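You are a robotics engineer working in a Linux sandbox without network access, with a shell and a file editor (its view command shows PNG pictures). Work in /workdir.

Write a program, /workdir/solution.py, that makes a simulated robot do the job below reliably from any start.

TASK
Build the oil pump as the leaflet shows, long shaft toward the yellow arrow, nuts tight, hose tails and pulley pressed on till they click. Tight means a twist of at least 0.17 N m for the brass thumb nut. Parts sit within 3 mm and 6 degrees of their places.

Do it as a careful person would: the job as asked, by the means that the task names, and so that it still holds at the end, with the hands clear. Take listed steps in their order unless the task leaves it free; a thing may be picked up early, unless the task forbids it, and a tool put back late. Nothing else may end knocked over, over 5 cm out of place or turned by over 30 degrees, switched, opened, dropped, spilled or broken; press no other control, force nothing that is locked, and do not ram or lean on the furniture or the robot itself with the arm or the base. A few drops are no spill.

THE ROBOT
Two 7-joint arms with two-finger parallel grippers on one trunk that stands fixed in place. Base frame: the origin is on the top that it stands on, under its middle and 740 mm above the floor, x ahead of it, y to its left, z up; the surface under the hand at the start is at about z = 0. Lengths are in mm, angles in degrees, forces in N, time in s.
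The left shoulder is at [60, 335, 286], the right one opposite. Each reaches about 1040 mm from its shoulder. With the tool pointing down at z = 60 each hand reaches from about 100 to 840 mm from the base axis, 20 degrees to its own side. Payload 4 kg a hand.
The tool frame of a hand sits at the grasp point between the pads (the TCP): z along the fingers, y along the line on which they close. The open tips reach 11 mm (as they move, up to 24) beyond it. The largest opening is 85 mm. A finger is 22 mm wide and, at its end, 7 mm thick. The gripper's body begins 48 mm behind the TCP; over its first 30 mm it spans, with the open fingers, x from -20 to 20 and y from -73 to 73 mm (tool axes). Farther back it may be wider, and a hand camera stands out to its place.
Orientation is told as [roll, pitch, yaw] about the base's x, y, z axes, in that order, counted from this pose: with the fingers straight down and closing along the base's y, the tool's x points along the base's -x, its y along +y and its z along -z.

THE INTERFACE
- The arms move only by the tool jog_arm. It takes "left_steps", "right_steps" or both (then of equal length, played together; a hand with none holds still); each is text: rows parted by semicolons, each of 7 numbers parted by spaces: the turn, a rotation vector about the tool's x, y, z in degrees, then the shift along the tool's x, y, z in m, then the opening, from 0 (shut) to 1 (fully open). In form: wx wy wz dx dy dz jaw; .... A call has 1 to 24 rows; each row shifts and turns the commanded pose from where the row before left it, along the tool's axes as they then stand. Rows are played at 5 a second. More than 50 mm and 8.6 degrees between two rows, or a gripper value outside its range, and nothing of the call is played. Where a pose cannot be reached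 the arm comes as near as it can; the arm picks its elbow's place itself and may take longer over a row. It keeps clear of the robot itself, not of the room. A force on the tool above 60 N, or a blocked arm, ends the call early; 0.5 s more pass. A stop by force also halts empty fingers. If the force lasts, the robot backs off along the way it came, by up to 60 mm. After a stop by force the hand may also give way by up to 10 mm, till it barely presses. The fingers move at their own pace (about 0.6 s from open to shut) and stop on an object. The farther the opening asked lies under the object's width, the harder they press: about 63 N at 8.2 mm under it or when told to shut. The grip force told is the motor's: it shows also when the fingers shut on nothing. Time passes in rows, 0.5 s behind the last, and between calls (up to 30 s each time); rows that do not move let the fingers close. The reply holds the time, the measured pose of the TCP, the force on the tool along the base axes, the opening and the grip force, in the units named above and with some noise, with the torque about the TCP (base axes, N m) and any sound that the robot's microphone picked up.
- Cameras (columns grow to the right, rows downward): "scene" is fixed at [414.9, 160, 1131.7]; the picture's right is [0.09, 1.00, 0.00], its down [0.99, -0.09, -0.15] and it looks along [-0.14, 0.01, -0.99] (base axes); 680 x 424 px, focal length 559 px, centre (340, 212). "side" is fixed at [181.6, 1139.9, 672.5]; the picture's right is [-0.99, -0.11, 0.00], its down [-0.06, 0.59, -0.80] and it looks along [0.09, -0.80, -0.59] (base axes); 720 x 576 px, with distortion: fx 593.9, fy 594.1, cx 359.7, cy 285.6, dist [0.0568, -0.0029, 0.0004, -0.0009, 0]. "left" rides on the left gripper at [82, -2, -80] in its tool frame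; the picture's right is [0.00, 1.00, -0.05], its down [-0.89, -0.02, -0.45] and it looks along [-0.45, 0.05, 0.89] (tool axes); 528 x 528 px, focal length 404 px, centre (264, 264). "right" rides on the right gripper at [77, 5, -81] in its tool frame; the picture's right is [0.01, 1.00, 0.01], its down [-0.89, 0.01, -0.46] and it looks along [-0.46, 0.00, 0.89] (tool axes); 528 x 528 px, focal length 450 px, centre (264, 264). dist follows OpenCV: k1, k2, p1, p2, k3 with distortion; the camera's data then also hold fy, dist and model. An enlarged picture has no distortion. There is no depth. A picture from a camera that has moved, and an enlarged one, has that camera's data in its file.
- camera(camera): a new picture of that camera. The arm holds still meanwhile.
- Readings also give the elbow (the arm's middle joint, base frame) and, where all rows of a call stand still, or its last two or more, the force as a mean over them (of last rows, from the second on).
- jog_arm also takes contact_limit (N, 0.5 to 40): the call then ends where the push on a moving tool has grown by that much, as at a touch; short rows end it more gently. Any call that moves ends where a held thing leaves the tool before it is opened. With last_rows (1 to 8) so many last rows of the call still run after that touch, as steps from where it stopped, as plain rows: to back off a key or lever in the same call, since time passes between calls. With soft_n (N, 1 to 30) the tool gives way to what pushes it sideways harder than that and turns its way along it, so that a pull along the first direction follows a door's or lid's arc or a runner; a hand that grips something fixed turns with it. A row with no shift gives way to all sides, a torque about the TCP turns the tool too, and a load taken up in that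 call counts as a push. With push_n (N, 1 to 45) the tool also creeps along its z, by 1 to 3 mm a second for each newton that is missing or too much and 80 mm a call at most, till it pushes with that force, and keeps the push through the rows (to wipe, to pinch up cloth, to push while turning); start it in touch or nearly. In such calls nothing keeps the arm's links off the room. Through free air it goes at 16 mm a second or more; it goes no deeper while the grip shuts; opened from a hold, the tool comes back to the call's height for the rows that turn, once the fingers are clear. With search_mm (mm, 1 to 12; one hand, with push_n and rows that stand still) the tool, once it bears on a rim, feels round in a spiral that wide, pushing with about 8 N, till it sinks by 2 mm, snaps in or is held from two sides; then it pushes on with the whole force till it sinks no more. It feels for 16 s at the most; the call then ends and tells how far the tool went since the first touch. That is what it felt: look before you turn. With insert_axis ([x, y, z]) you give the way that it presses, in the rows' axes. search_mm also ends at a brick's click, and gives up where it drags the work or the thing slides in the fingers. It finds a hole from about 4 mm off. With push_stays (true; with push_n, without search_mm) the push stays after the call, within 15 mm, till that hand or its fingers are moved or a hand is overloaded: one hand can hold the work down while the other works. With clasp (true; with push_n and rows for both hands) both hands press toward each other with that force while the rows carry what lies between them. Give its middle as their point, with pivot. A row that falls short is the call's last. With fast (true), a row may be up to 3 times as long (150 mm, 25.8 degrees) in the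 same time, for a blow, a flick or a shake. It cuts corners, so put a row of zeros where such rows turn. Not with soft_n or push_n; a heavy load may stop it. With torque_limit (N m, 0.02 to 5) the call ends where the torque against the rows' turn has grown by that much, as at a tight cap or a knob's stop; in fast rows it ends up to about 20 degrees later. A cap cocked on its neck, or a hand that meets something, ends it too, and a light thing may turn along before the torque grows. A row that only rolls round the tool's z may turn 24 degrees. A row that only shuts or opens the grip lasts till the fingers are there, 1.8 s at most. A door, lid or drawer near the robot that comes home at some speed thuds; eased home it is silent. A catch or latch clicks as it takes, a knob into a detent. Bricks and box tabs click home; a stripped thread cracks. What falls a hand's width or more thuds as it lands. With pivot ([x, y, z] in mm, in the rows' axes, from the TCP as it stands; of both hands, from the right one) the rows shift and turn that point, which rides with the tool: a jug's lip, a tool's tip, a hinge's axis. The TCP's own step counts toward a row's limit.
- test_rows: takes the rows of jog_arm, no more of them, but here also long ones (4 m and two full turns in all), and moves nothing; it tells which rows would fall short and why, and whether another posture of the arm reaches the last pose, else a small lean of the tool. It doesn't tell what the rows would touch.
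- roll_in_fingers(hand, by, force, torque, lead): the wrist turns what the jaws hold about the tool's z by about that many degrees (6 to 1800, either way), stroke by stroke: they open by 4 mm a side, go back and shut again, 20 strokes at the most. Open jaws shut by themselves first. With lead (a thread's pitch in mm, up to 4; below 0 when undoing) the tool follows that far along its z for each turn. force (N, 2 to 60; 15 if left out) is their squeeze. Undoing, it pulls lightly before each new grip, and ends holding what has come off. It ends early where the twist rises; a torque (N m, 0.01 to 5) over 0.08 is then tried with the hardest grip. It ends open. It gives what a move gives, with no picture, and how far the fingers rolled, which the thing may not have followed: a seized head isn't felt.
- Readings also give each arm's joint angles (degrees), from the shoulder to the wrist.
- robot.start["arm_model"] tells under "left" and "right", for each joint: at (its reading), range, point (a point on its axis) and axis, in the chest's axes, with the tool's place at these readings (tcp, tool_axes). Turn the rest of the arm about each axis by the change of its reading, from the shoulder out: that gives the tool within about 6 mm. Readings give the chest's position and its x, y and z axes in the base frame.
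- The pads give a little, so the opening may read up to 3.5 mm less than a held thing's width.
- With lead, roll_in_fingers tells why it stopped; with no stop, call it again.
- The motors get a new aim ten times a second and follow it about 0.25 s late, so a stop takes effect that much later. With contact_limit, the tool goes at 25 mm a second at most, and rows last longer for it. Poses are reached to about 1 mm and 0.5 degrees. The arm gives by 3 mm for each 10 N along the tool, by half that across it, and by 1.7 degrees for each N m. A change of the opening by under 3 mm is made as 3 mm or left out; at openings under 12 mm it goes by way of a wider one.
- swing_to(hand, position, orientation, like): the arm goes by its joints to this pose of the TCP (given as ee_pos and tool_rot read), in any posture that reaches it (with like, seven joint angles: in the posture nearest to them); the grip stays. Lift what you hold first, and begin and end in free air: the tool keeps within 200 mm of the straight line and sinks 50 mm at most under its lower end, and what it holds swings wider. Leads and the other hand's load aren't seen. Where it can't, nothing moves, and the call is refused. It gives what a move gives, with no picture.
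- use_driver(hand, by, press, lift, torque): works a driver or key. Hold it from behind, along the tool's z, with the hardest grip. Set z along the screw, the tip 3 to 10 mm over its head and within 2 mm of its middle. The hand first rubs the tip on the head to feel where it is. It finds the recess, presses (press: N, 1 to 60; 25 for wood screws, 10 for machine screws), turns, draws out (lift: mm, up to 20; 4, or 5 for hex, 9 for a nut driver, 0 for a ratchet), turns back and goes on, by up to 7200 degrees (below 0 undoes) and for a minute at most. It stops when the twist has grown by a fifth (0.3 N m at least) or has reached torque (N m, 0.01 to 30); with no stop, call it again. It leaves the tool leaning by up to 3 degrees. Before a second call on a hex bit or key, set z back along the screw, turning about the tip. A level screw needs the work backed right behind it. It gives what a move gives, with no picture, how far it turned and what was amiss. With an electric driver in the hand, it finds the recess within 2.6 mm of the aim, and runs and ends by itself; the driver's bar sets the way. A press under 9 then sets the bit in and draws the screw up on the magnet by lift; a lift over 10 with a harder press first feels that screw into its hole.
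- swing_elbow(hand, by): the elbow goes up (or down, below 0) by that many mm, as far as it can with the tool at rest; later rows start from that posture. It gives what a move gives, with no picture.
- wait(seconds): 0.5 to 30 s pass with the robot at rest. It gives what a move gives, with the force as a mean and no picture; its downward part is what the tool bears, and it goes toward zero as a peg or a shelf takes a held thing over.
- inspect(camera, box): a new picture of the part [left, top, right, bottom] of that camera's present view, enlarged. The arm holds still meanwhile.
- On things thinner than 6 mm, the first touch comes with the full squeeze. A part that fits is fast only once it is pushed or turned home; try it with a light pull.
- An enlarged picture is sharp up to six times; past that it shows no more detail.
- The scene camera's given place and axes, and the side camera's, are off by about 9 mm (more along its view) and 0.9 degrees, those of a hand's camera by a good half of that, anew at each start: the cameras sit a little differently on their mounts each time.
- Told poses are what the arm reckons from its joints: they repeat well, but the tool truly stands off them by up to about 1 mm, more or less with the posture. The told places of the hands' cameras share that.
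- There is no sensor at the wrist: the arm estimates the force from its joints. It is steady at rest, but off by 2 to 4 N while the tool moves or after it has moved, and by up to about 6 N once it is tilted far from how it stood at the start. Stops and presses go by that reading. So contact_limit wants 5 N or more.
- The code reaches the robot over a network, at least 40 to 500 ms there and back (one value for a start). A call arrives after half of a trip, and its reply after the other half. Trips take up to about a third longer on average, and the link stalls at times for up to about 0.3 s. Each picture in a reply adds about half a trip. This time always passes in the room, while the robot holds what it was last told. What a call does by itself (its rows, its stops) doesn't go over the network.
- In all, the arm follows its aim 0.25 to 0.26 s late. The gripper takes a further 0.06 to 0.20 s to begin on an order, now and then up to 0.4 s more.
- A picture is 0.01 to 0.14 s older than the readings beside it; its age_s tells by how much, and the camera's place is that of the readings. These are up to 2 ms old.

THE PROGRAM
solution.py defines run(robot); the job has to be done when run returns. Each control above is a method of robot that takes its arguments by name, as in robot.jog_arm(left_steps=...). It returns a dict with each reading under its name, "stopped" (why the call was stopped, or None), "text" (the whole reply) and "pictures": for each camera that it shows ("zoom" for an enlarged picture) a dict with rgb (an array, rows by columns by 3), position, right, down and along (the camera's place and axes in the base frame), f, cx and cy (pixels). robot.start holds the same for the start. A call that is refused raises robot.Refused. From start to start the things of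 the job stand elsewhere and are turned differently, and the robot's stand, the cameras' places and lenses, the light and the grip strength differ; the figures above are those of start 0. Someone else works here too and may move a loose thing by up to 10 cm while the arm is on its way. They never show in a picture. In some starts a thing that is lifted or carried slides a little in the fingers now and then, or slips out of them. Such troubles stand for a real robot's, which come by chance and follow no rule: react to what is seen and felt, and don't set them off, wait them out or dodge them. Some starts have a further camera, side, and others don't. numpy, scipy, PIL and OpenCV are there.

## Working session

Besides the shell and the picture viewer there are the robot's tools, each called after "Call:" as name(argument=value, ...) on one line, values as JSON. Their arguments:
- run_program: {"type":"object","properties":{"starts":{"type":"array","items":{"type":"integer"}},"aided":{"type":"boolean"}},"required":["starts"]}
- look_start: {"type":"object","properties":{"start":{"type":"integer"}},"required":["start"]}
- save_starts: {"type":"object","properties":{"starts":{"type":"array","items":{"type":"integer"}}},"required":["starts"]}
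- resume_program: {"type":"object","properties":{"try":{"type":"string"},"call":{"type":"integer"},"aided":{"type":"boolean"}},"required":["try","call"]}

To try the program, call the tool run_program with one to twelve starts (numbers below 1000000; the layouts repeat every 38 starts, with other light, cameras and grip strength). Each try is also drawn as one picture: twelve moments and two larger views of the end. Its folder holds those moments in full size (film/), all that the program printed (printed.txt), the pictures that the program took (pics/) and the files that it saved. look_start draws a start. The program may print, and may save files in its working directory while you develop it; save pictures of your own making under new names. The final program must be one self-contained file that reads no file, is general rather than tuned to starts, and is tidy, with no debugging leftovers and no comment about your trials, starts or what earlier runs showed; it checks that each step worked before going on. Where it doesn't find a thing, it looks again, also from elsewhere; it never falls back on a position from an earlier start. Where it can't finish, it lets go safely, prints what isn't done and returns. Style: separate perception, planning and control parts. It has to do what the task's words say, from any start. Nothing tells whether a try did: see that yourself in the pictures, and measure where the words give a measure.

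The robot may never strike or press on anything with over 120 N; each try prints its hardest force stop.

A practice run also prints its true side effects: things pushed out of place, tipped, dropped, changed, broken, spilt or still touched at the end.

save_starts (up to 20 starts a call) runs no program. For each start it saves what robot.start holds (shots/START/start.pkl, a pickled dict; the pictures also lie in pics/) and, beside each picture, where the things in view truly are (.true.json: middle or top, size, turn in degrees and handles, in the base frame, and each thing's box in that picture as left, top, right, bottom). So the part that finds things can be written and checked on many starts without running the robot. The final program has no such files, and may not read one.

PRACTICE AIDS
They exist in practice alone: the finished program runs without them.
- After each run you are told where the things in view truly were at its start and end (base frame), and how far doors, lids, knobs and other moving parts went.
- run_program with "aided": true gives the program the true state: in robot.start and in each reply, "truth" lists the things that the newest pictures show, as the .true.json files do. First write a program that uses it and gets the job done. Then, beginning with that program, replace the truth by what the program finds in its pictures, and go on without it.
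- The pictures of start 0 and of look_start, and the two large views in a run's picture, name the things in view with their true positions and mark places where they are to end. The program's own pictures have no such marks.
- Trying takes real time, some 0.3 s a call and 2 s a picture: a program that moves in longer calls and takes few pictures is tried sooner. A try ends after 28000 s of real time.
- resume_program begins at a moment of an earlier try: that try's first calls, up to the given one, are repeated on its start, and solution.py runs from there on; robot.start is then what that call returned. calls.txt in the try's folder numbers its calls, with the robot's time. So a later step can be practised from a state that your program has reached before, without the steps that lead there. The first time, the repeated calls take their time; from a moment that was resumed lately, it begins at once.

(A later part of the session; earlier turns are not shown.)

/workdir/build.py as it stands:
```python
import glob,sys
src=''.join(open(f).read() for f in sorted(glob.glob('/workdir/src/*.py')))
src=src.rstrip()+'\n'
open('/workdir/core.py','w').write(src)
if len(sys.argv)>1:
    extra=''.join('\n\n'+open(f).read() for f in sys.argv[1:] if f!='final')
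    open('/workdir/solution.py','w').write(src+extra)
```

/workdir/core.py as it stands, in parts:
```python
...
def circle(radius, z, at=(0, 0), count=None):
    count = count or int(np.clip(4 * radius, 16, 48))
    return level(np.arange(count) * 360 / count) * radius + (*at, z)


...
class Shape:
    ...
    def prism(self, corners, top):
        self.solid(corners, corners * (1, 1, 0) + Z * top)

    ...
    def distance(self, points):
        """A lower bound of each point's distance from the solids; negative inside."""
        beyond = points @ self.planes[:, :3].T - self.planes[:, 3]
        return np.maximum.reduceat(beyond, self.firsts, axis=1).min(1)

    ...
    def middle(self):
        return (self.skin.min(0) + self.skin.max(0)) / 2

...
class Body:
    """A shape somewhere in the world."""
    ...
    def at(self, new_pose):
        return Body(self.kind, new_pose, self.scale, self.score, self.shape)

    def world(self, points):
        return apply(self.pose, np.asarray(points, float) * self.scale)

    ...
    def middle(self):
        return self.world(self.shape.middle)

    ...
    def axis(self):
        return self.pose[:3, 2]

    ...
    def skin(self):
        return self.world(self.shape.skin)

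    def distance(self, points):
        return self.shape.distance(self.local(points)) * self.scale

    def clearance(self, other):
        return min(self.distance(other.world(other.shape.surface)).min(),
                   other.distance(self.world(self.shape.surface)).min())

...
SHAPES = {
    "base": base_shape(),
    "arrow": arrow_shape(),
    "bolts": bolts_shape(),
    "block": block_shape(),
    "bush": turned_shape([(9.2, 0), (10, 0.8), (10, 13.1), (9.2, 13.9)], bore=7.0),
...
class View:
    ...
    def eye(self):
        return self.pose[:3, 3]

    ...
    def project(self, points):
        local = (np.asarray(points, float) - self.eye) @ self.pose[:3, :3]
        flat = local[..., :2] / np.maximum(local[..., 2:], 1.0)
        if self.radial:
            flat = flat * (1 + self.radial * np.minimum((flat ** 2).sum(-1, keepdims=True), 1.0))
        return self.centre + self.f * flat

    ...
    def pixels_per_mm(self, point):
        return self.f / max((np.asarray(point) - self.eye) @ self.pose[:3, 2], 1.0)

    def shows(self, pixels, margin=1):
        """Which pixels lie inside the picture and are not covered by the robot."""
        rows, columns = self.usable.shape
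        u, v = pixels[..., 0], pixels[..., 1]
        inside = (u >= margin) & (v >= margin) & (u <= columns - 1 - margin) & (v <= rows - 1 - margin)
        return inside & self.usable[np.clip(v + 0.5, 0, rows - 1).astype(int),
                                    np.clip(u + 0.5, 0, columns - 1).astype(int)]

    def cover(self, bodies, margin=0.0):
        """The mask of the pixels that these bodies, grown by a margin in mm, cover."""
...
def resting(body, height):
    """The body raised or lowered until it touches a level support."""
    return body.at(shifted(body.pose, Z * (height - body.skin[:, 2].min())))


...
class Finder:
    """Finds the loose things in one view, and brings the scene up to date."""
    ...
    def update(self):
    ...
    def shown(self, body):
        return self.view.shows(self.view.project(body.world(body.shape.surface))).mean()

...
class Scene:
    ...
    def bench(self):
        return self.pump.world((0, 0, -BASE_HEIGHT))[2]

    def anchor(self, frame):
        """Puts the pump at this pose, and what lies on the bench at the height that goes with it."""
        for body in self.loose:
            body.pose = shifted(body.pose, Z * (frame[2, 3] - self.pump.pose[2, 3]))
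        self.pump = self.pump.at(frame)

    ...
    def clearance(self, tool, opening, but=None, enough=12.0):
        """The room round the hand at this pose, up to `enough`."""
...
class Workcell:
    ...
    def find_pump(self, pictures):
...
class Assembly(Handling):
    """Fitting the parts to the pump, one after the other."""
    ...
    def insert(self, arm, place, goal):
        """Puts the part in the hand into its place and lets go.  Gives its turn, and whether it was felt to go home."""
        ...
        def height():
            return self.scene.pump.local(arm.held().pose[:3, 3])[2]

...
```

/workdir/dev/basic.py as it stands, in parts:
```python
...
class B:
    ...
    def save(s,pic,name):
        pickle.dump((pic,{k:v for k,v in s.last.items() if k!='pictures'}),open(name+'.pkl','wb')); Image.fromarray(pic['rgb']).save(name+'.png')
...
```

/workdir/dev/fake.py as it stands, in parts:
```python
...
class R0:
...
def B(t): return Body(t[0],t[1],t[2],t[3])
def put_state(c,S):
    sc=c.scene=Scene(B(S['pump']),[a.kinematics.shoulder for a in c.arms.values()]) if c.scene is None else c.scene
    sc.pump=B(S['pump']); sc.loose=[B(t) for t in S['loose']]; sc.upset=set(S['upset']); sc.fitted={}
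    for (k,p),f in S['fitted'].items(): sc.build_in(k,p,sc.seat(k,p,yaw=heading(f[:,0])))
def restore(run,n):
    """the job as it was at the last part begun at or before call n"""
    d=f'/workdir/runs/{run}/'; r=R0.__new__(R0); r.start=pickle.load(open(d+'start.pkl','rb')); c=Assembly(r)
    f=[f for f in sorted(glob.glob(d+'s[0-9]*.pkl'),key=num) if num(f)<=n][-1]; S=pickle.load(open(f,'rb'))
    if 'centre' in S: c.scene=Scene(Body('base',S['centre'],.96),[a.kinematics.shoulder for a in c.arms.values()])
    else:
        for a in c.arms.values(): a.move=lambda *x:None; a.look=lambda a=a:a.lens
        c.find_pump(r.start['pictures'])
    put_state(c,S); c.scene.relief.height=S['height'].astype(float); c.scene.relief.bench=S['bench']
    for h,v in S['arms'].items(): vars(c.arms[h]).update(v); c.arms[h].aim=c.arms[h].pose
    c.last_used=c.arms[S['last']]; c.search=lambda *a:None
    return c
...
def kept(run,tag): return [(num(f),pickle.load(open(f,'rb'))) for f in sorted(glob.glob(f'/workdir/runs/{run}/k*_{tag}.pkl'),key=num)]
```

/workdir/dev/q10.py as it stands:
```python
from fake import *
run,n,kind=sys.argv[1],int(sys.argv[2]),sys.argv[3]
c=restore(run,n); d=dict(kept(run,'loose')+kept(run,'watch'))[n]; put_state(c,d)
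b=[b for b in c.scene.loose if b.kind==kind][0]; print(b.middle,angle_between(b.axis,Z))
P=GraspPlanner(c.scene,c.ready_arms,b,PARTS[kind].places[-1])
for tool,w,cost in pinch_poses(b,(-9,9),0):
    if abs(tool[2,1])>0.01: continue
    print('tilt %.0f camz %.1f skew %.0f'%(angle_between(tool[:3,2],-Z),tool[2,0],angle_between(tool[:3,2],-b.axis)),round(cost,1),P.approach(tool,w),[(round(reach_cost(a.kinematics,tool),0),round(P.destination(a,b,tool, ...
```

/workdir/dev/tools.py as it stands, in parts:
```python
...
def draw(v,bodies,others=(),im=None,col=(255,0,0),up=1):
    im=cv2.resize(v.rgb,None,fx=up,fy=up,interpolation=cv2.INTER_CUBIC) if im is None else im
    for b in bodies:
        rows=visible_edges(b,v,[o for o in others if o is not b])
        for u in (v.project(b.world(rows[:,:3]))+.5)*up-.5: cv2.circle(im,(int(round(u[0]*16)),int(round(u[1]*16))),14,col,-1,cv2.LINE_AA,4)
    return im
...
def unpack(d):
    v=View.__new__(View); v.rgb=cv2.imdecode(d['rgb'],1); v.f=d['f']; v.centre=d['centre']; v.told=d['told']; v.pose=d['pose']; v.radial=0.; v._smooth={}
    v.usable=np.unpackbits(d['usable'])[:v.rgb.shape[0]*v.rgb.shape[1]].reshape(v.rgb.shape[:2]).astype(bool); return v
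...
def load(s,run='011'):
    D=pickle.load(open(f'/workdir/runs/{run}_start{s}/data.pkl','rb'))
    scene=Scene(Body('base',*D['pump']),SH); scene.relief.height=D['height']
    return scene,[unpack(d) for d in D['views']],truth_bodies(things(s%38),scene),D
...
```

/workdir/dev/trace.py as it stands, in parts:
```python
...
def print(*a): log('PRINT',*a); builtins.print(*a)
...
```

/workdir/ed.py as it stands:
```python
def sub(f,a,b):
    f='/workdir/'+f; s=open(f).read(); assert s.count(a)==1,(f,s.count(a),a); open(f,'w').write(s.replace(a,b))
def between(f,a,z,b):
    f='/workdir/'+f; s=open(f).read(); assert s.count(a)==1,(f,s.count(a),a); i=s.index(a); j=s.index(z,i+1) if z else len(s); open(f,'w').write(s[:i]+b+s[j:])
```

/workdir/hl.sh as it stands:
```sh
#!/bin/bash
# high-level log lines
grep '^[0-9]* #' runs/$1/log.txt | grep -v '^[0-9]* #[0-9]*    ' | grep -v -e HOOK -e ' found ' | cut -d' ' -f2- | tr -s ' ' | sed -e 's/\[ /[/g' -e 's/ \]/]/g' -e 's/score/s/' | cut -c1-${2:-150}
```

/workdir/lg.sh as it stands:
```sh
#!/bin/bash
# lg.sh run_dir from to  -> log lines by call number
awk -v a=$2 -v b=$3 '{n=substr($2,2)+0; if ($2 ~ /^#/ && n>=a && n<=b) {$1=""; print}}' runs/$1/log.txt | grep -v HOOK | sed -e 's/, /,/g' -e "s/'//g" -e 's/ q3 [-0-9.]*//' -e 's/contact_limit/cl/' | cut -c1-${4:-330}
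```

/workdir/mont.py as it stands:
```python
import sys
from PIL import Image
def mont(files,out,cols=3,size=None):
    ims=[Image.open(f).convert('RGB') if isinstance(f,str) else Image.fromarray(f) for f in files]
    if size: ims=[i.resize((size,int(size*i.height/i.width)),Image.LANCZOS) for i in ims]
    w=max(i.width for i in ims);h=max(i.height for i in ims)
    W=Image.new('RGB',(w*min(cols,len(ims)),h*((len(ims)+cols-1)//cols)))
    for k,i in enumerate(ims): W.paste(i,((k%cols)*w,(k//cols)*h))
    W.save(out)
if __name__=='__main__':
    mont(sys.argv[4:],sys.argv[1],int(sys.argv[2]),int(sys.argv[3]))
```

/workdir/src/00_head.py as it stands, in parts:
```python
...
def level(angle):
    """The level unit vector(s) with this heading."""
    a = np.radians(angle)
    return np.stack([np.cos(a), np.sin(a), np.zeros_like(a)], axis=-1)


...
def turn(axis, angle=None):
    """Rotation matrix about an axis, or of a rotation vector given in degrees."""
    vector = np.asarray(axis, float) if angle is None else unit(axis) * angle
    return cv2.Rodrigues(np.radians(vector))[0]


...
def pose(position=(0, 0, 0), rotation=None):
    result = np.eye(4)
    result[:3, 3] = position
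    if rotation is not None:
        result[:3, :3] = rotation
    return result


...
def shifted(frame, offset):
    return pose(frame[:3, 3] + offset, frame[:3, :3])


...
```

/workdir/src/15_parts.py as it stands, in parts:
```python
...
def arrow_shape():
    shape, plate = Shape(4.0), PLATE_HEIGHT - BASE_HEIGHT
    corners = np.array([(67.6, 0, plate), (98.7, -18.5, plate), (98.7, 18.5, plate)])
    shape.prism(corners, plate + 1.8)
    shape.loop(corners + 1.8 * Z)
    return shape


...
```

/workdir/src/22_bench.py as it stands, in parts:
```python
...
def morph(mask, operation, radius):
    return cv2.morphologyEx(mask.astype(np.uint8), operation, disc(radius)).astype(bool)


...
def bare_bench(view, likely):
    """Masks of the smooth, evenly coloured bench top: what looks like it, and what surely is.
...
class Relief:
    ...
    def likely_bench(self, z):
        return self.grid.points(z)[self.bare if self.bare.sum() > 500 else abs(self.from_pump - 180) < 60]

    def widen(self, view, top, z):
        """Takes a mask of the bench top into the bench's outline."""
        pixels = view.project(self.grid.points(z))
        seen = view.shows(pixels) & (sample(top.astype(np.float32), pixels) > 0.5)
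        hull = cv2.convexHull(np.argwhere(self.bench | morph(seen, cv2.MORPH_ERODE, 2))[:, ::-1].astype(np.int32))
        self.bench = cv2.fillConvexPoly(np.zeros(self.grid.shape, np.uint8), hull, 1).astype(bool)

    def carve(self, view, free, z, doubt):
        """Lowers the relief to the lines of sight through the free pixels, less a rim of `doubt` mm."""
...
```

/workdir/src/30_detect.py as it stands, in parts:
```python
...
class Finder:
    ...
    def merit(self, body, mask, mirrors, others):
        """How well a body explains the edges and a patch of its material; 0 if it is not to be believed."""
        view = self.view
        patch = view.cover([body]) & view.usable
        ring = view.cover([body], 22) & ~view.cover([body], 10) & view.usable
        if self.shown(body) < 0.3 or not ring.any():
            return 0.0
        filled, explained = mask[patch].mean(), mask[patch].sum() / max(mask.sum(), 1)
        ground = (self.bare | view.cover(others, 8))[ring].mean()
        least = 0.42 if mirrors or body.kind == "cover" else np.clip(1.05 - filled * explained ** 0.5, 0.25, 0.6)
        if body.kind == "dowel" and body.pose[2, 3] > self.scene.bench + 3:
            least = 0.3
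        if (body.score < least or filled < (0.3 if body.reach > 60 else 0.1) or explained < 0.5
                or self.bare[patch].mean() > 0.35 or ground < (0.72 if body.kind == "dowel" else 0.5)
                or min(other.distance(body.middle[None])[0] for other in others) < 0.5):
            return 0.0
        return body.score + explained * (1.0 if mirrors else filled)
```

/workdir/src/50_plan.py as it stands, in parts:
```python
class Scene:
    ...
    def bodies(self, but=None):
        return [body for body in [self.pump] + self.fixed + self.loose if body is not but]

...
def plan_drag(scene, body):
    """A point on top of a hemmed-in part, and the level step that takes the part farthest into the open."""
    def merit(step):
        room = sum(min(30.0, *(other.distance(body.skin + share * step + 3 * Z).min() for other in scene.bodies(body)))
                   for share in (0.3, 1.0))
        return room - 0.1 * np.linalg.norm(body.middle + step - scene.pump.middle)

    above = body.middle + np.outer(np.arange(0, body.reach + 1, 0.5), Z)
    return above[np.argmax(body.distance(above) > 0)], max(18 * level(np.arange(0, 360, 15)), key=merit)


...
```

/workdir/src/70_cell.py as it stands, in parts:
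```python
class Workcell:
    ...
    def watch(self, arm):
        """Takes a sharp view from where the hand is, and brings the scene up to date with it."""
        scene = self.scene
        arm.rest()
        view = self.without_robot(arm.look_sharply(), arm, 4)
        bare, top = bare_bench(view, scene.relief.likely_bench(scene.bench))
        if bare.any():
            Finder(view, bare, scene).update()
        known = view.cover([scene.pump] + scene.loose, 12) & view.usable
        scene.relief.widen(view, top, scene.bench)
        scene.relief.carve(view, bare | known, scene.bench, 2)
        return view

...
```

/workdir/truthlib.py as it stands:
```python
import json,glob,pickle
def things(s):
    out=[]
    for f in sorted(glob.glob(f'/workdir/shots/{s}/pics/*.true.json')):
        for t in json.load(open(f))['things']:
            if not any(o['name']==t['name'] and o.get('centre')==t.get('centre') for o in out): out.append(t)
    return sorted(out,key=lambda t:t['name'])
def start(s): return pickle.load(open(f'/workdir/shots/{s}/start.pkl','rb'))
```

```bash
cd /workdir; python3 - <<'E'
from ed import *
f='src/22_bench.py'
between(f,'    area = np.bincount(labels.ravel())','class Relief','''    sure = np.bincount(labels[v, u], minlength=count + 1) > max(120, 0.25 * len(u))
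    sure[0] = False
    area = np.bincount(labels.ravel()) / view.pixels_per_mm(likely[view.shows(pixels)].mean(0)) ** 2
    means = np.array([ndimage.mean(layer, labels, np.arange(count + 1))
                      for layer in (hue[..., 0], hue[..., 1], logs[..., 1])])
    red, blue, light = means - means[:, [np.argmax(area * sure)]]
    alike = (abs(red + blue) < 0.045) & (red - blue < 0.12) & (blue - red < 0.06) & (area > 2500) & sure.any()
    alike &= np.where(area > 4e4, abs(light) < 0.7, (light > -0.35) & (light < 0.1))      # paper is lighter and bluer
    greyer = cv2.GaussianBlur(hue[..., 1] - hue[..., 0], (0, 0), 3) > 0.08
    return (sure | alike)[labels] & (labels > 0), sure[labels] & ~greyer


''')
E
python3 build.py; cat > dev/w5.py <<'E'
# replay the first survey of each run with the present code
from fake import *
om=Finder.merit; FILL={}
def merit(f,body,mask,mirrors,others):
    r=om(f,body,mask,mirrors,others)
    if body.reach>60 and body.score>.45 and f.shown(body)>.6:
        patch=f.view.cover([body])&f.view.usable; FILL.setdefault(body.kind,[]).append(round(float(mask[patch].mean()),2))
    return r
Finder.merit=merit; ims=[]
for run in sys.argv[2:]:
    d=f'/workdir/runs/{run}/'; first=min(map(num,glob.glob(d+'s[0-9]*.pkl'))); old=restore(run,first).scene
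    r=R0.__new__(R0); r.start=pickle.load(open(d+'start.pkl','rb')); c=Assembly(r)
    for a in c.arms.values(): a.move=lambda *x:None; a.look=lambda a=a:a.lens
    c.find_pump(r.start['pictures']); sc=c.scene; FILL.clear(); k=0
    for n,D in kept(run,'watch'):
        v=unpack(D['view']); P=B(D['pump']); sc.anchor(P.pose); sc.pump=P
        bare,top=bare_bench(v,sc.relief.likely_bench(sc.bench))
        if not bare.any(): print('  none bare',n)
        elif n<=first: Finder(v,bare,sc).update(); k+=1
        sc.relief.widen(v,top,sc.bench); sc.relief.carve(v,bare|v.cover([sc.pump]+sc.loose,12)&v.usable,sc.bench,2)
    m=lambda a,b:a.kind==b.kind and np.linalg.norm(a.middle-b.middle)<8
    print(run,k,len(old.loose),'missing',[b.kind for b in old.loose if not any(m(a,b) for a in sc.loose)],'extra',[b.kind for b in sc.loose if not any(m(a,b) for a in old.loose)],{k:min(v) for k,v in FILL.items()},flush=True)
    im=cv2.applyColorMap((sc.relief.height/2).astype(np.uint8),cv2.COLORMAP_TURBO)[...,::-1].copy(); b=sc.relief.bench; im[b&~morph(b,cv2.MORPH_ERODE,1)]=(255,0,255); cv2.putText(im,run,(2,12),0,.4,(255,255,255)); ims.append(im)
np.save(sys.argv[1],np.array(ims))
E
cd dev; export OMP_NUM_THREADS=1; R=($(ls ../runs | grep -E '^0(17|18|19|20)')); timeout 570 python3 w5.py /tmp/a.npy ${R[@]:0:11} & timeout 570 python3 w5.py /tmp/b.npy ${R[@]:11}; wait; python3 -c "
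import sys; sys.path.insert(0,'..')
import numpy as np
from mont import mont
mont(list(np.load('/tmp/a.npy'))+list(np.load('/tmp/b.npy')),'../v/a.png',7,220)"
```

```text
017_start1 3 16 missing [] extra [] {'block': 0.97, 'case': 0.75, 'cover': 0.89}
019_start2 6 16 missing [] extra [] {'case': 0.67, 'block': 0.91, 'cover': 0.88}
017_start13 3 16 missing [] extra [] {'block': 0.94, 'case': 0.68, 'cover': 0.91}
019_start25 3 16 missing [] extra [] {'cover': 0.89, 'case': 0.67, 'block': 0.95}
019_start3 3 16 missing [] extra [] {'cover': 0.9, 'block': 0.99, 'case': 0.62}
017_start24 3 16 missing [] extra [] {'cover': 0.86, 'case': 0.7, 'block': 0.99}
019_start31 3 16 missing [] extra [] {'block': 0.97, 'cover': 0.86, 'case': 0.6}
017_start4 3 16 missing [] extra [] {'block': 0.93, 'cover': 0.89, 'case': 0.6}
019_start5 3 16 missing [] extra [] {'cover': 0.88, 'case': 0.61, 'block': 0.92}
018_start24 3 16 missing [] extra [] {'cover': 0.86, 'case': 0.7, 'block': 0.99}
018_start34 3 16 missing [] extra [] {'block': 0.96, 'case': 0.8, 'cover': 0.89}
018_start36 3 16 missing [] extra [] {'block': 0.98, 'cover': 0.88, 'case': 0.68}
020_start44 9 16 missing [] extra [] {'case': 0.64, 'block': 0.95, 'cover': 0.87}
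018_start4 3 16 missing [] extra ['hose tail'] {'block': 0.93, 'cover': 0.89, 'case': 0.6}
019_start11 3 16 missing [] extra [] {'block': 0.97, 'cover': 0.86, 'case': 0.62}
019_start18 9 14 missing ['block'] extra ['block', 'dowel', 'dowel'] {'case': 0.66, 'block': 0.87, 'cover': 0.9}
  none bare 609
  none bare 1200
  none bare 2285
  none bare 2810
020_start46 5 16 missing [] extra [] {'block': 0.74, 'case': 0.66, 'cover': 0.89}
019_start19 5 16 missing [] extra [] {'cover': 0.9, 'case': 0.52, 'block': 0.98}
020_start47 3 16 missing [] extra [] {'block': 0.97, 'cover': 0.88, 'case': 0.65}
020_start50 3 16 missing [] extra [] {'case': 0.71, 'cover': 0.89, 'block': 0.9}
```

View /workdir/v/a.png

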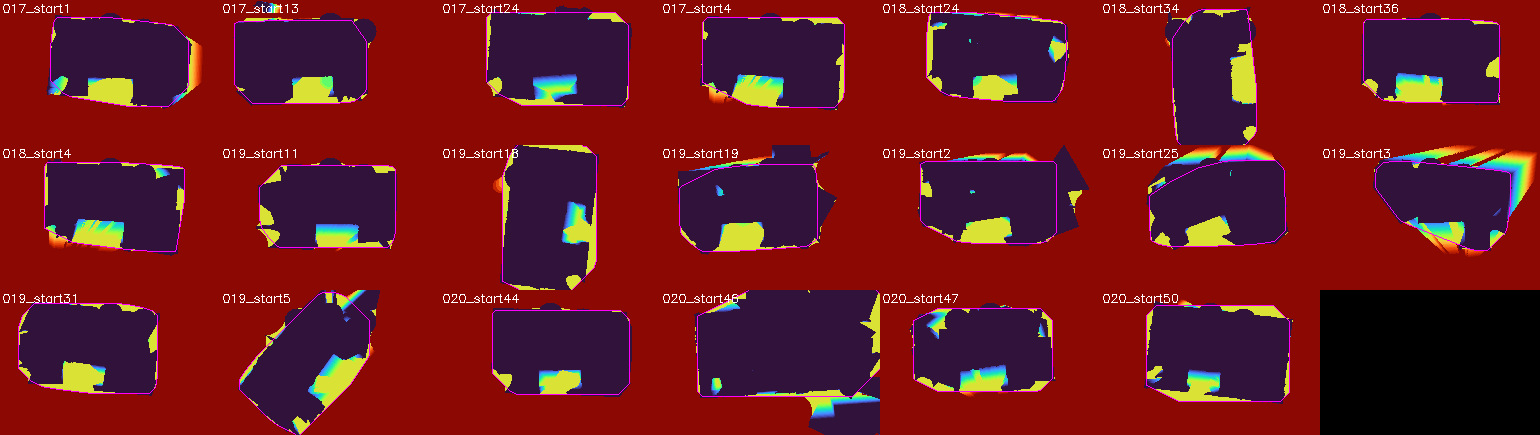

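```bash
cd /workdir; cat > dev/w6.py <<'E'
from fake import *
run=sys.argv[1]; d=f'/workdir/runs/{run}/'; ims=[]
r=R0.__new__(R0); r.start=pickle.load(open(d+'start.pkl','rb')); c=Assembly(r)
c.find_pump(r.start['pictures']); sc=c.scene; tall=None
for n,D in kept(run,'watch'):
    v=unpack(D['view']); P=B(D['pump']); sc.anchor(P.pose); sc.pump=P; sc.loose=[B(t) for t in D['loose']]
    bare,top=bare_bench(v,sc.relief.likely_bench(sc.bench)); a=sc.relief.bench.sum(); xy=sc.relief.grid.xy; zone=(xy[...,0]>560)&(xy[...,0]<720)&(abs(xy[...,1]+20)<160); h=sc.relief.height[zone].copy()
    sc.relief.widen(v,top,sc.bench); sc.relief.carve(v,bare|v.cover([sc.pump]+sc.loose,12)&v.usable,sc.bench,2)
    true=(xy[zone][:,0]-540)*1.3-40; e=((sc.relief.height[zone]<true)&(h>=true)).sum()
    if sc.relief.bench.sum()-a>600 or e>3:
        print(n,sc.relief.bench.sum()-a,e,v.eye.round())
        im=v.rgb.copy(); im[bare,1]=np.minimum(255,im[bare,1].astype(int)+70); im[bare&~top,2]=255; cv2.putText(im,str(n),(10,60),0,2,(255,0,0),4); ims.append(im)
        if len(ims)==12: break
mont(ims,'/workdir/v/a.png',6,300)
E
cd dev; python3 w6.py 020_start46
```

```text
79 1318 0 [ 281. -213.  455.]
86 989 0 [ 453. -261.  456.]
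332 29 15 [702.  67. 438.]
578 884 0 [-17.  67. 455.]
626 954 0 [561. 306. 467.]
824 636 0 [744. 556. 503.]
1034 859 0 [ 32. 578. 485.]
1501 0 22 [728. 191. 454.]
1907 0 79 [ 411. -157.  366.]
2391 0 315 [804. 236. 425.]
```

View /workdir/v/a.png

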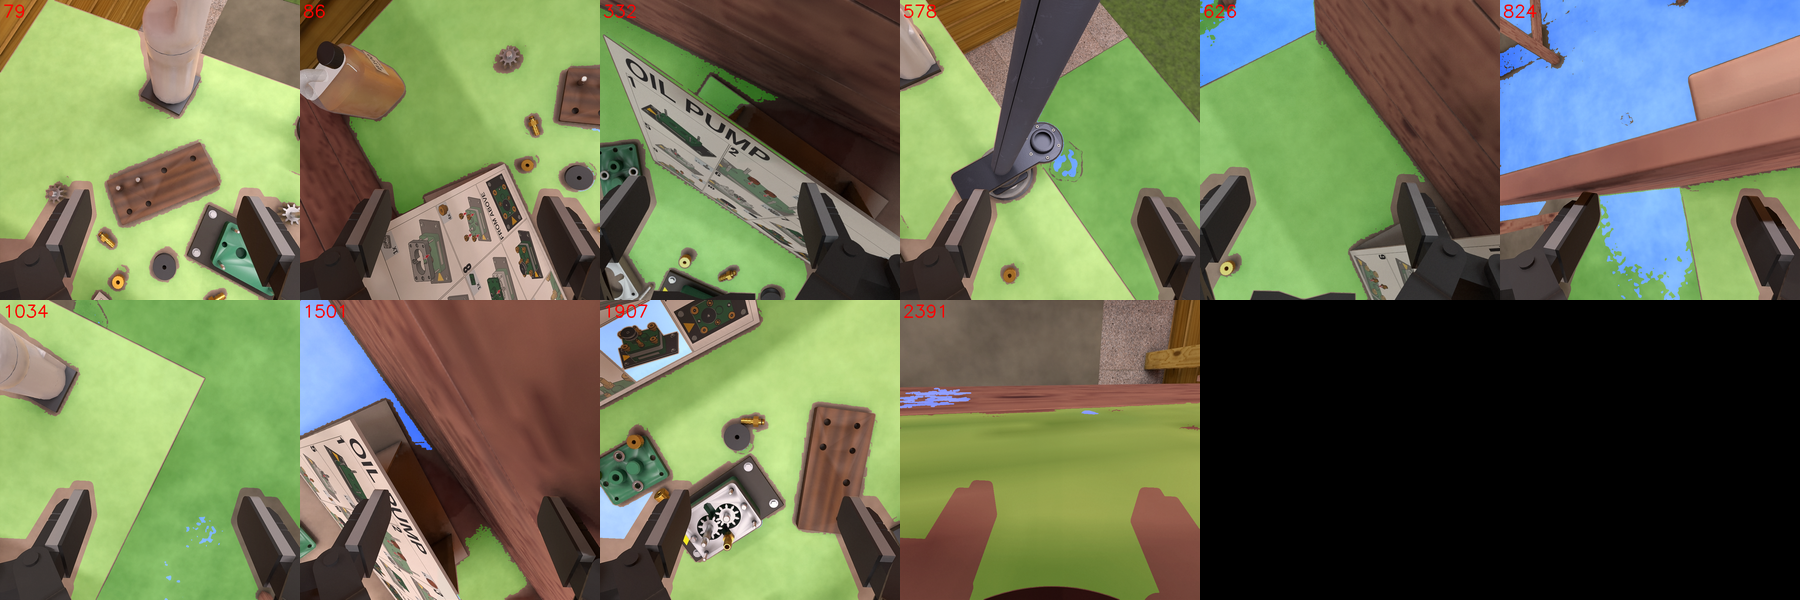

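```bash
cd /workdir; python3 - <<'E'
from ed import *
sub('src/70_cell.py',"        scene.relief.widen(view, top, scene.bench)\n        scene.relief.carve(view, bare | known","        if not scene.fitted:\n            scene.relief.widen(view, top, scene.bench)\n        scene.relief.carve(view, bare | known")
sub('src/30_detect.py',"(0.3 if body.reach > 60 else 0.1)","(0.4 if body.reach > 60 else 0.1)")
E
python3 build.py
./hl.sh 020_start50 | awk '{n=substr($1,2)+0; if(n>590&&n<700)print}' | head -30; ./lg.sh 020_start50 622 631 200; ls runs/020_start50/d6[0-5]*
```

```text
#594 chosen left cost 35.332 direct True open 23.382 width 9.382 tilt 0.0 [217.46 -243.92 15.99]
#596 recognise dowel -> dowel [0.45 0.85 0.] ang 0.007 tilt 0.0 s 0.842
#600 held False [-0.21 0.25 -0.23] [-0.03 0.32 0.01] s 0.586
#600 held False [0.02 0.01 0.02] [-0.02 0.13 0.] s 0.602
#603 held True [0.04 -0.22 0.03] [0.08 0. -0.] s 0.529
#605 pump [0.36 0.09 -0.03] s 0.87
#617 lowered True [51.53 0.6 -14.03]
#620 pump [-0.21 -0.15 -0.08] s 0.864
#620 seated dowel [-0. 0.01 0.66] [-0.13 0.13 0.] s 0.685
#624 felt rise -0.284
#624 ===== dowel (-52, 0)
#624 DRAG
#629 PRINT Trying again: no dowel pin was within reach.
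#636 DRAG
#641 PRINT Trying again: no dowel pin was within reach.
#648 DRAG
#653 PRINT Trying again: no dowel pin was within reach.
#660 DRAG
#665 PRINT Trying again: no dowel pin was within reach.
#672 DRAG
#677 PRINT Trying again: no dowel pin was within reach.
#684 DRAG
#689 PRINT Trying again: no dowel pin was within reach.
#696 DRAG
 #622 jog_ l 1 t 1226.8 [326.9,132.7,107.6] [0.4,0.0,143.2] F [2.6,1.4,-0.7] M [-0.12,0.3,-0.1] o 0.0 64.7
 #623 jog_ l 13 {cl: 8} t 1230.4 [325.8,132.5,73.5] [0.1,-0.3,143.6] F [2.0,0.2,0.3] M [0.21,0.35,0.05] o 0.0 64.8 stopped in row 13 (left hand): the force on the tool changed by as much as was asked;
 #624 jog_ l 4 t 1231.9 [326.2,132.7,123.5] [0.1,-0.2,143.6] F [1.4,0.6,-1.0] M [0.07,0.21,-0.06] o 0.0 64.5
 #624 felt rise -0.284
 #624 ===== dowel (-52,0)
 #624 DRAG
 #625 jog_ l 10 t 1236.3 [338.7,169.3,72.1] [0.0,-0.2,90.1] F [2.2,0.6,-0.9] M [0.08,0.4,0.01] o 0.0 64.2
 #626 jog_ l 1 t 1237.2 [338.6,169.3,71.9] [0.0,-0.2,90.1] F [2.4,0.5,-0.8] M [0.09,0.41,0.01] o 0.0 64.5
 #627 jog_ l 15 {cl: 6} t 1241.0 [338.5,169.4,31.8] [0.0,-0.2,90.1] F [2.0,0.8,0.0] M [-0.11,0.32,0.13] o 0.0 64.4 stopped in row 15 (left hand): the force on the tool changed by as much as was asked;
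 #628 jog_ l 10 {cl: 15} t 1243.7 [321.4,173.3,32.0] [-0.2,-0.1,90.1] F [3.1,1.4,3.8] M [-0.05,0.2,-0.05] o 0.0 70.8
 #629 jog_ l 5 t 1245.4 [321.4,173.4,92.4] [0.0,-0.1,90.1] F [3.0,0.2,0.1] M [0.1,0.47,-0.13] o 0.0 64.6
 #629 PRINT Trying again: no dowel pin was within reach.
 #630 jog_ l 9 t 1248.0 [319.9,223.1,266.3] [-0.9,15.8,116.3] F [2.5,1.6,-1.3] M [-0.26,0.22,-0.22] o 85.2 0.1
runs/020_start50/d600_dowel_held.jpg
runs/020_start50/d603_dowel_held.jpg
runs/020_start50/d605_pump.jpg
runs/020_start50/d620_dowel_seat.jpg
runs/020_start50/d620_pump.jpg
runs/020_start50/d636_watch.jpg
runs/020_start50/d648_watch.jpg
```

```bash
cd /workdir/dev; cat > w7.py <<'E'
from fake import *
run=sys.argv[1]; K=dict(kept(run,'watch')); ims=[]; p=np.array(eval(sys.argv[2]),float)
for n in map(int,sys.argv[3:]):
    n=min(K,key=lambda k:abs(k-n)); D=K[n]; v=unpack(D['view']); nx=[k for k in K if k>n]; L=[B(t) for t in D['loose']]
    c=restore(run,999); put_state(c,D); c.scene.relief.height=D['height'].astype(float)
    Finder(v,bare_bench(v,c.scene.relief.likely_bench(c.scene.bench))[0],c.scene).update(); L=[b for b in c.scene.loose if np.linalg.norm(b.middle-p)<60]
    print(n,[(b.kind,b.middle.round(1),b.axis.round(2),round(b.score,2),round(b.skin[:,2].min()-c.scene.bench,1)) for b in L])
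    im=draw(v,L,up=3); u=(v.project(p)*3).astype(int); h=int(180*v.pixels_per_mm(p)); ims.append(im[max(0,u[1]-h):u[1]+h,max(0,u[0]-h):u[0]+h])
mont(ims,'/workdir/v/a.png',4,420)
E
python3 w7.py 020_start50 330,175,5 636 648 660
```

```text
636 [('dowel', array([321.6, 174.4,   1.9]), array([-0.88, -0.48, -0.  ]), 0.5, np.float64(5.6))]
648 [('dowel', array([334.3, 168.4,   1.9]), array([ 0.87,  0.49, -0.  ]), 0.55, np.float64(5.6))]
660 [('dowel', array([324.1, 174.7,   1.9]), array([-0.87, -0.49, -0.  ]), 0.48, np.float64(5.6))]
```

View /workdir/v/a.png

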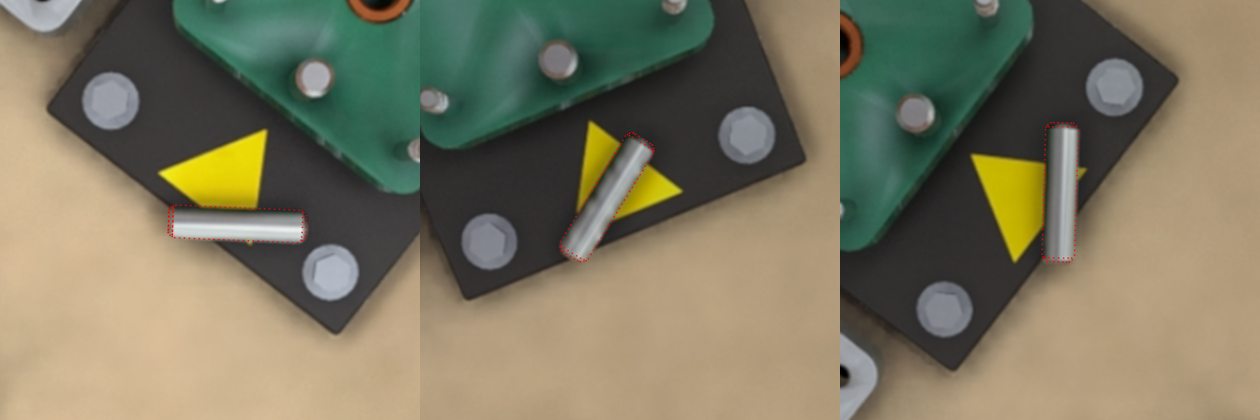

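```bash
cd /workdir; python3 - <<'E'
from ed import *
sub('src/15_parts.py',"shape.prism(corners, plate + 1.8)","shape.prism(corners, plate + 1)")
between('src/50_plan.py','''    def merit(step):
        room = sum(min(30.0''','    above = body.middle','''    around = np.vstack([circle(body.reach + extra, 0) for extra in (0, 10, 20, 30)]) + body.middle

    def hindrance(step):
        swept = np.vstack([body.skin + share * step + 3 * Z for share in (0.3, 1.0)])
        return 5e-4 * np.linalg.norm(body.middle + step - scene.pump.middle) + sum(
            np.mean(other.distance(around + step) < 0) - min(0.0, other.distance(swept).min()) / 20
            for other in scene.bodies(body))

''')
sub('src/50_plan.py',"max(18 * level(np.arange(0, 360, 15)), key=merit)","min(18 * level(np.arange(0, 360, 15)), key=hindrance)")
E
python3 build.py; cat dev/mc.py; cd dev; python3 q10.py 020_start50 624 dowel | tail -5
```

```text
# Monte Carlo of planning after a drop
from fake import *
from multiprocessing import Pool
RUNS=['019_start%d'%s for s in(2,3,18,19,25)]+['018_start%d'%s for s in(4,24,34,36)]
CASES=[(k,t) for k in PARTS for t in USUAL_TILTS[k]+ODD_TILTS.get(k,()) if (k,t)!=('cover',180)]
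def setup(seed):
    rng=np.random.default_rng(seed); run=RUNS[rng.integers(len(RUNS))]; kind,tilt=CASES[seed%len(CASES)]
    n=max(num(f) for f in glob.glob(f'/workdir/runs/{run}/s[0-9]*_{kind.replace(" ","")}.pkl')); c=restore(run,n); sc=c.scene
    for a in c.arms.values(): a.shunned=[]
    own=[b for b in sc.loose if b.kind==kind]; sc.loose=[b for b in sc.loose if b.kind!=kind]; src=own[0].middle if own else sc.pump.middle
    while True:
        p=src+rng.uniform(0,.8)*(sc.pump.middle-src)+rng.normal(0,60,3)
        b=resting(Body(kind,pose(p,turn(Z*rng.uniform(0,360))@turn(Y*tilt)@turn(Z*30*(kind=='hose tail')*0)),sc.pump.scale),sc.bench)
        def room(b): return min(o.clearance(b.at(shifted(b.pose,Z))) for o in sc.bodies())
        if room(b)>0.5 and sc.relief.bare[sc.relief.grid.index(b.middle)]: break
    if rng.random()<.7:
        o=min(sc.bodies(),key=lambda o:o.distance(b.middle[None])[0]); d=unit((o.middle-b.middle)*(1,1,0))
        for _ in range(150):
            r=room(b)
            if r<1.2: break
            b=b.at(shifted(b.pose,d*max(.7,r*.7)))
    sc.loose.append(b); return c,b,run,tilt,room(b)
def one(seed):
    t=time.process_time(); c,b,run,tilt,r=setup(seed); kind=b.kind; sc=c.scene; place=PARTS[kind].places[-1]
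    near=min(sc.bodies(b),key=lambda o:o.clearance(b.at(shifted(b.pose,Z)))); s='%d %s %s %d %s by %s %.0f:'%(seed,run[9:],kind,tilt,b.middle[:2].round(),near.kind,r)
    def drag(body):
        top,step=plan_drag(sc,body); tool,arm=c.toucher(top,body)
        if tool is not None: sc.loose.append(body.at(shifted(body.pose,step*.5)))
    c.drag_free=drag
    for i in range(7):
        try: body,g=c.choose(kind,place)
        except Setback:
            if not any(x.kind==kind for x in sc.loose): s+=' STUCK'; break
            s+=' drag'; continue
        if g.direct: s+=' seat(%.0f)'%g.cost; break
        sc.loose.remove(body); P=GraspPlanner(sc,c.ready_arms,g.body,place); goal=P.destination(g.arm,g.body,g.tool,g.width,P.bench_goals)[1]
        s+=' w%.0f>%.0f(%.0f)'%(g.width,angle_between(goal.axis,Z),g.cost); sc.loose.append(goal)
    else: s+=' LOOP'
    return s+' %.0fs'%(time.process_time()-t)
if __name__=='__main__':
    for o in Pool(2).imap(one,eval(sys.argv[1])): print(o,flush=True)Traceback (most recent call last):
  File "/workdir/dev/q10.py", line 3, in <module>
    c=restore(run,n); d=dict(kept(run,'loose')+kept(run,'watch'))[n]; put_state(c,d)
                        ~~~~~~~~~~~~~~~~~~~~~~~~~~~~~~~~~~~~~~~~~^^^
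KeyError: 624
```

```bash
cd /workdir/dev; python3 - <<'E'
s=open('mc.py').read()
s=s.replace("    while True:\n        p=src","""    while seed>=1000 and SHAPES[kind].reach<60:
        p=sc.pump.world((rng.choice([-1,1])*rng.uniform(65,100),rng.uniform(-52,52),0)); b=Body(kind,pose(p,turn(Z*rng.uniform(0,360))@turn(Y*tilt)),sc.pump.scale)
        b=resting(b.at(shifted(b.pose,p-b.middle)),sc.bench+6*b.scale); r=min(o.clearance(b.at(shifted(b.pose,2*Z))) for o in sc.bodies())
        if r>.5: sc.loose.append(b); return c,b,run,tilt,r
    while True:
        p=src""")
open('mc.py','w').write(s)
E
export OMP_NUM_THREADS=1; timeout 570 python3 mc.py 'range(1000,1063)' > /tmp/mc.txt; wc -l /tmp/mc.txt; grep -E 'STUCK|LOOP|drag' /tmp/mc.txt
```

```text
63 /tmp/mc.txt
1006 25 nut 180 [305. -22.] by base 1: drag drag w24>180(888) w24>90(306) w24>0(104) seat(15) 70s
1015 4 dowel 90 [294. -71.] by base 2: drag w41>90(199) seat(84) 9s
1028 4 nut 180 [331. -67.] by base 1: STUCK 9s
1037 19 dowel 90 [ 323. -297.] by base 2: drag drag w9>90(153) seat(83) 10s
1048 24 nut 63 [307. 157.] by base 2: STUCK 4s
1050 19 nut 180 [ 313. -298.] by base 2: drag drag drag w23>180(907) w23>90(304) w23>0(112) seat(20) 69s
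1053 18 hose tail 72 [546. -89.] by base 2: STUCK 14s
```

```bash
cd /workdir; python3 build.py dev/log.py dev/trace.py; python3 -c "import solution"
```

```text
(no output)
```

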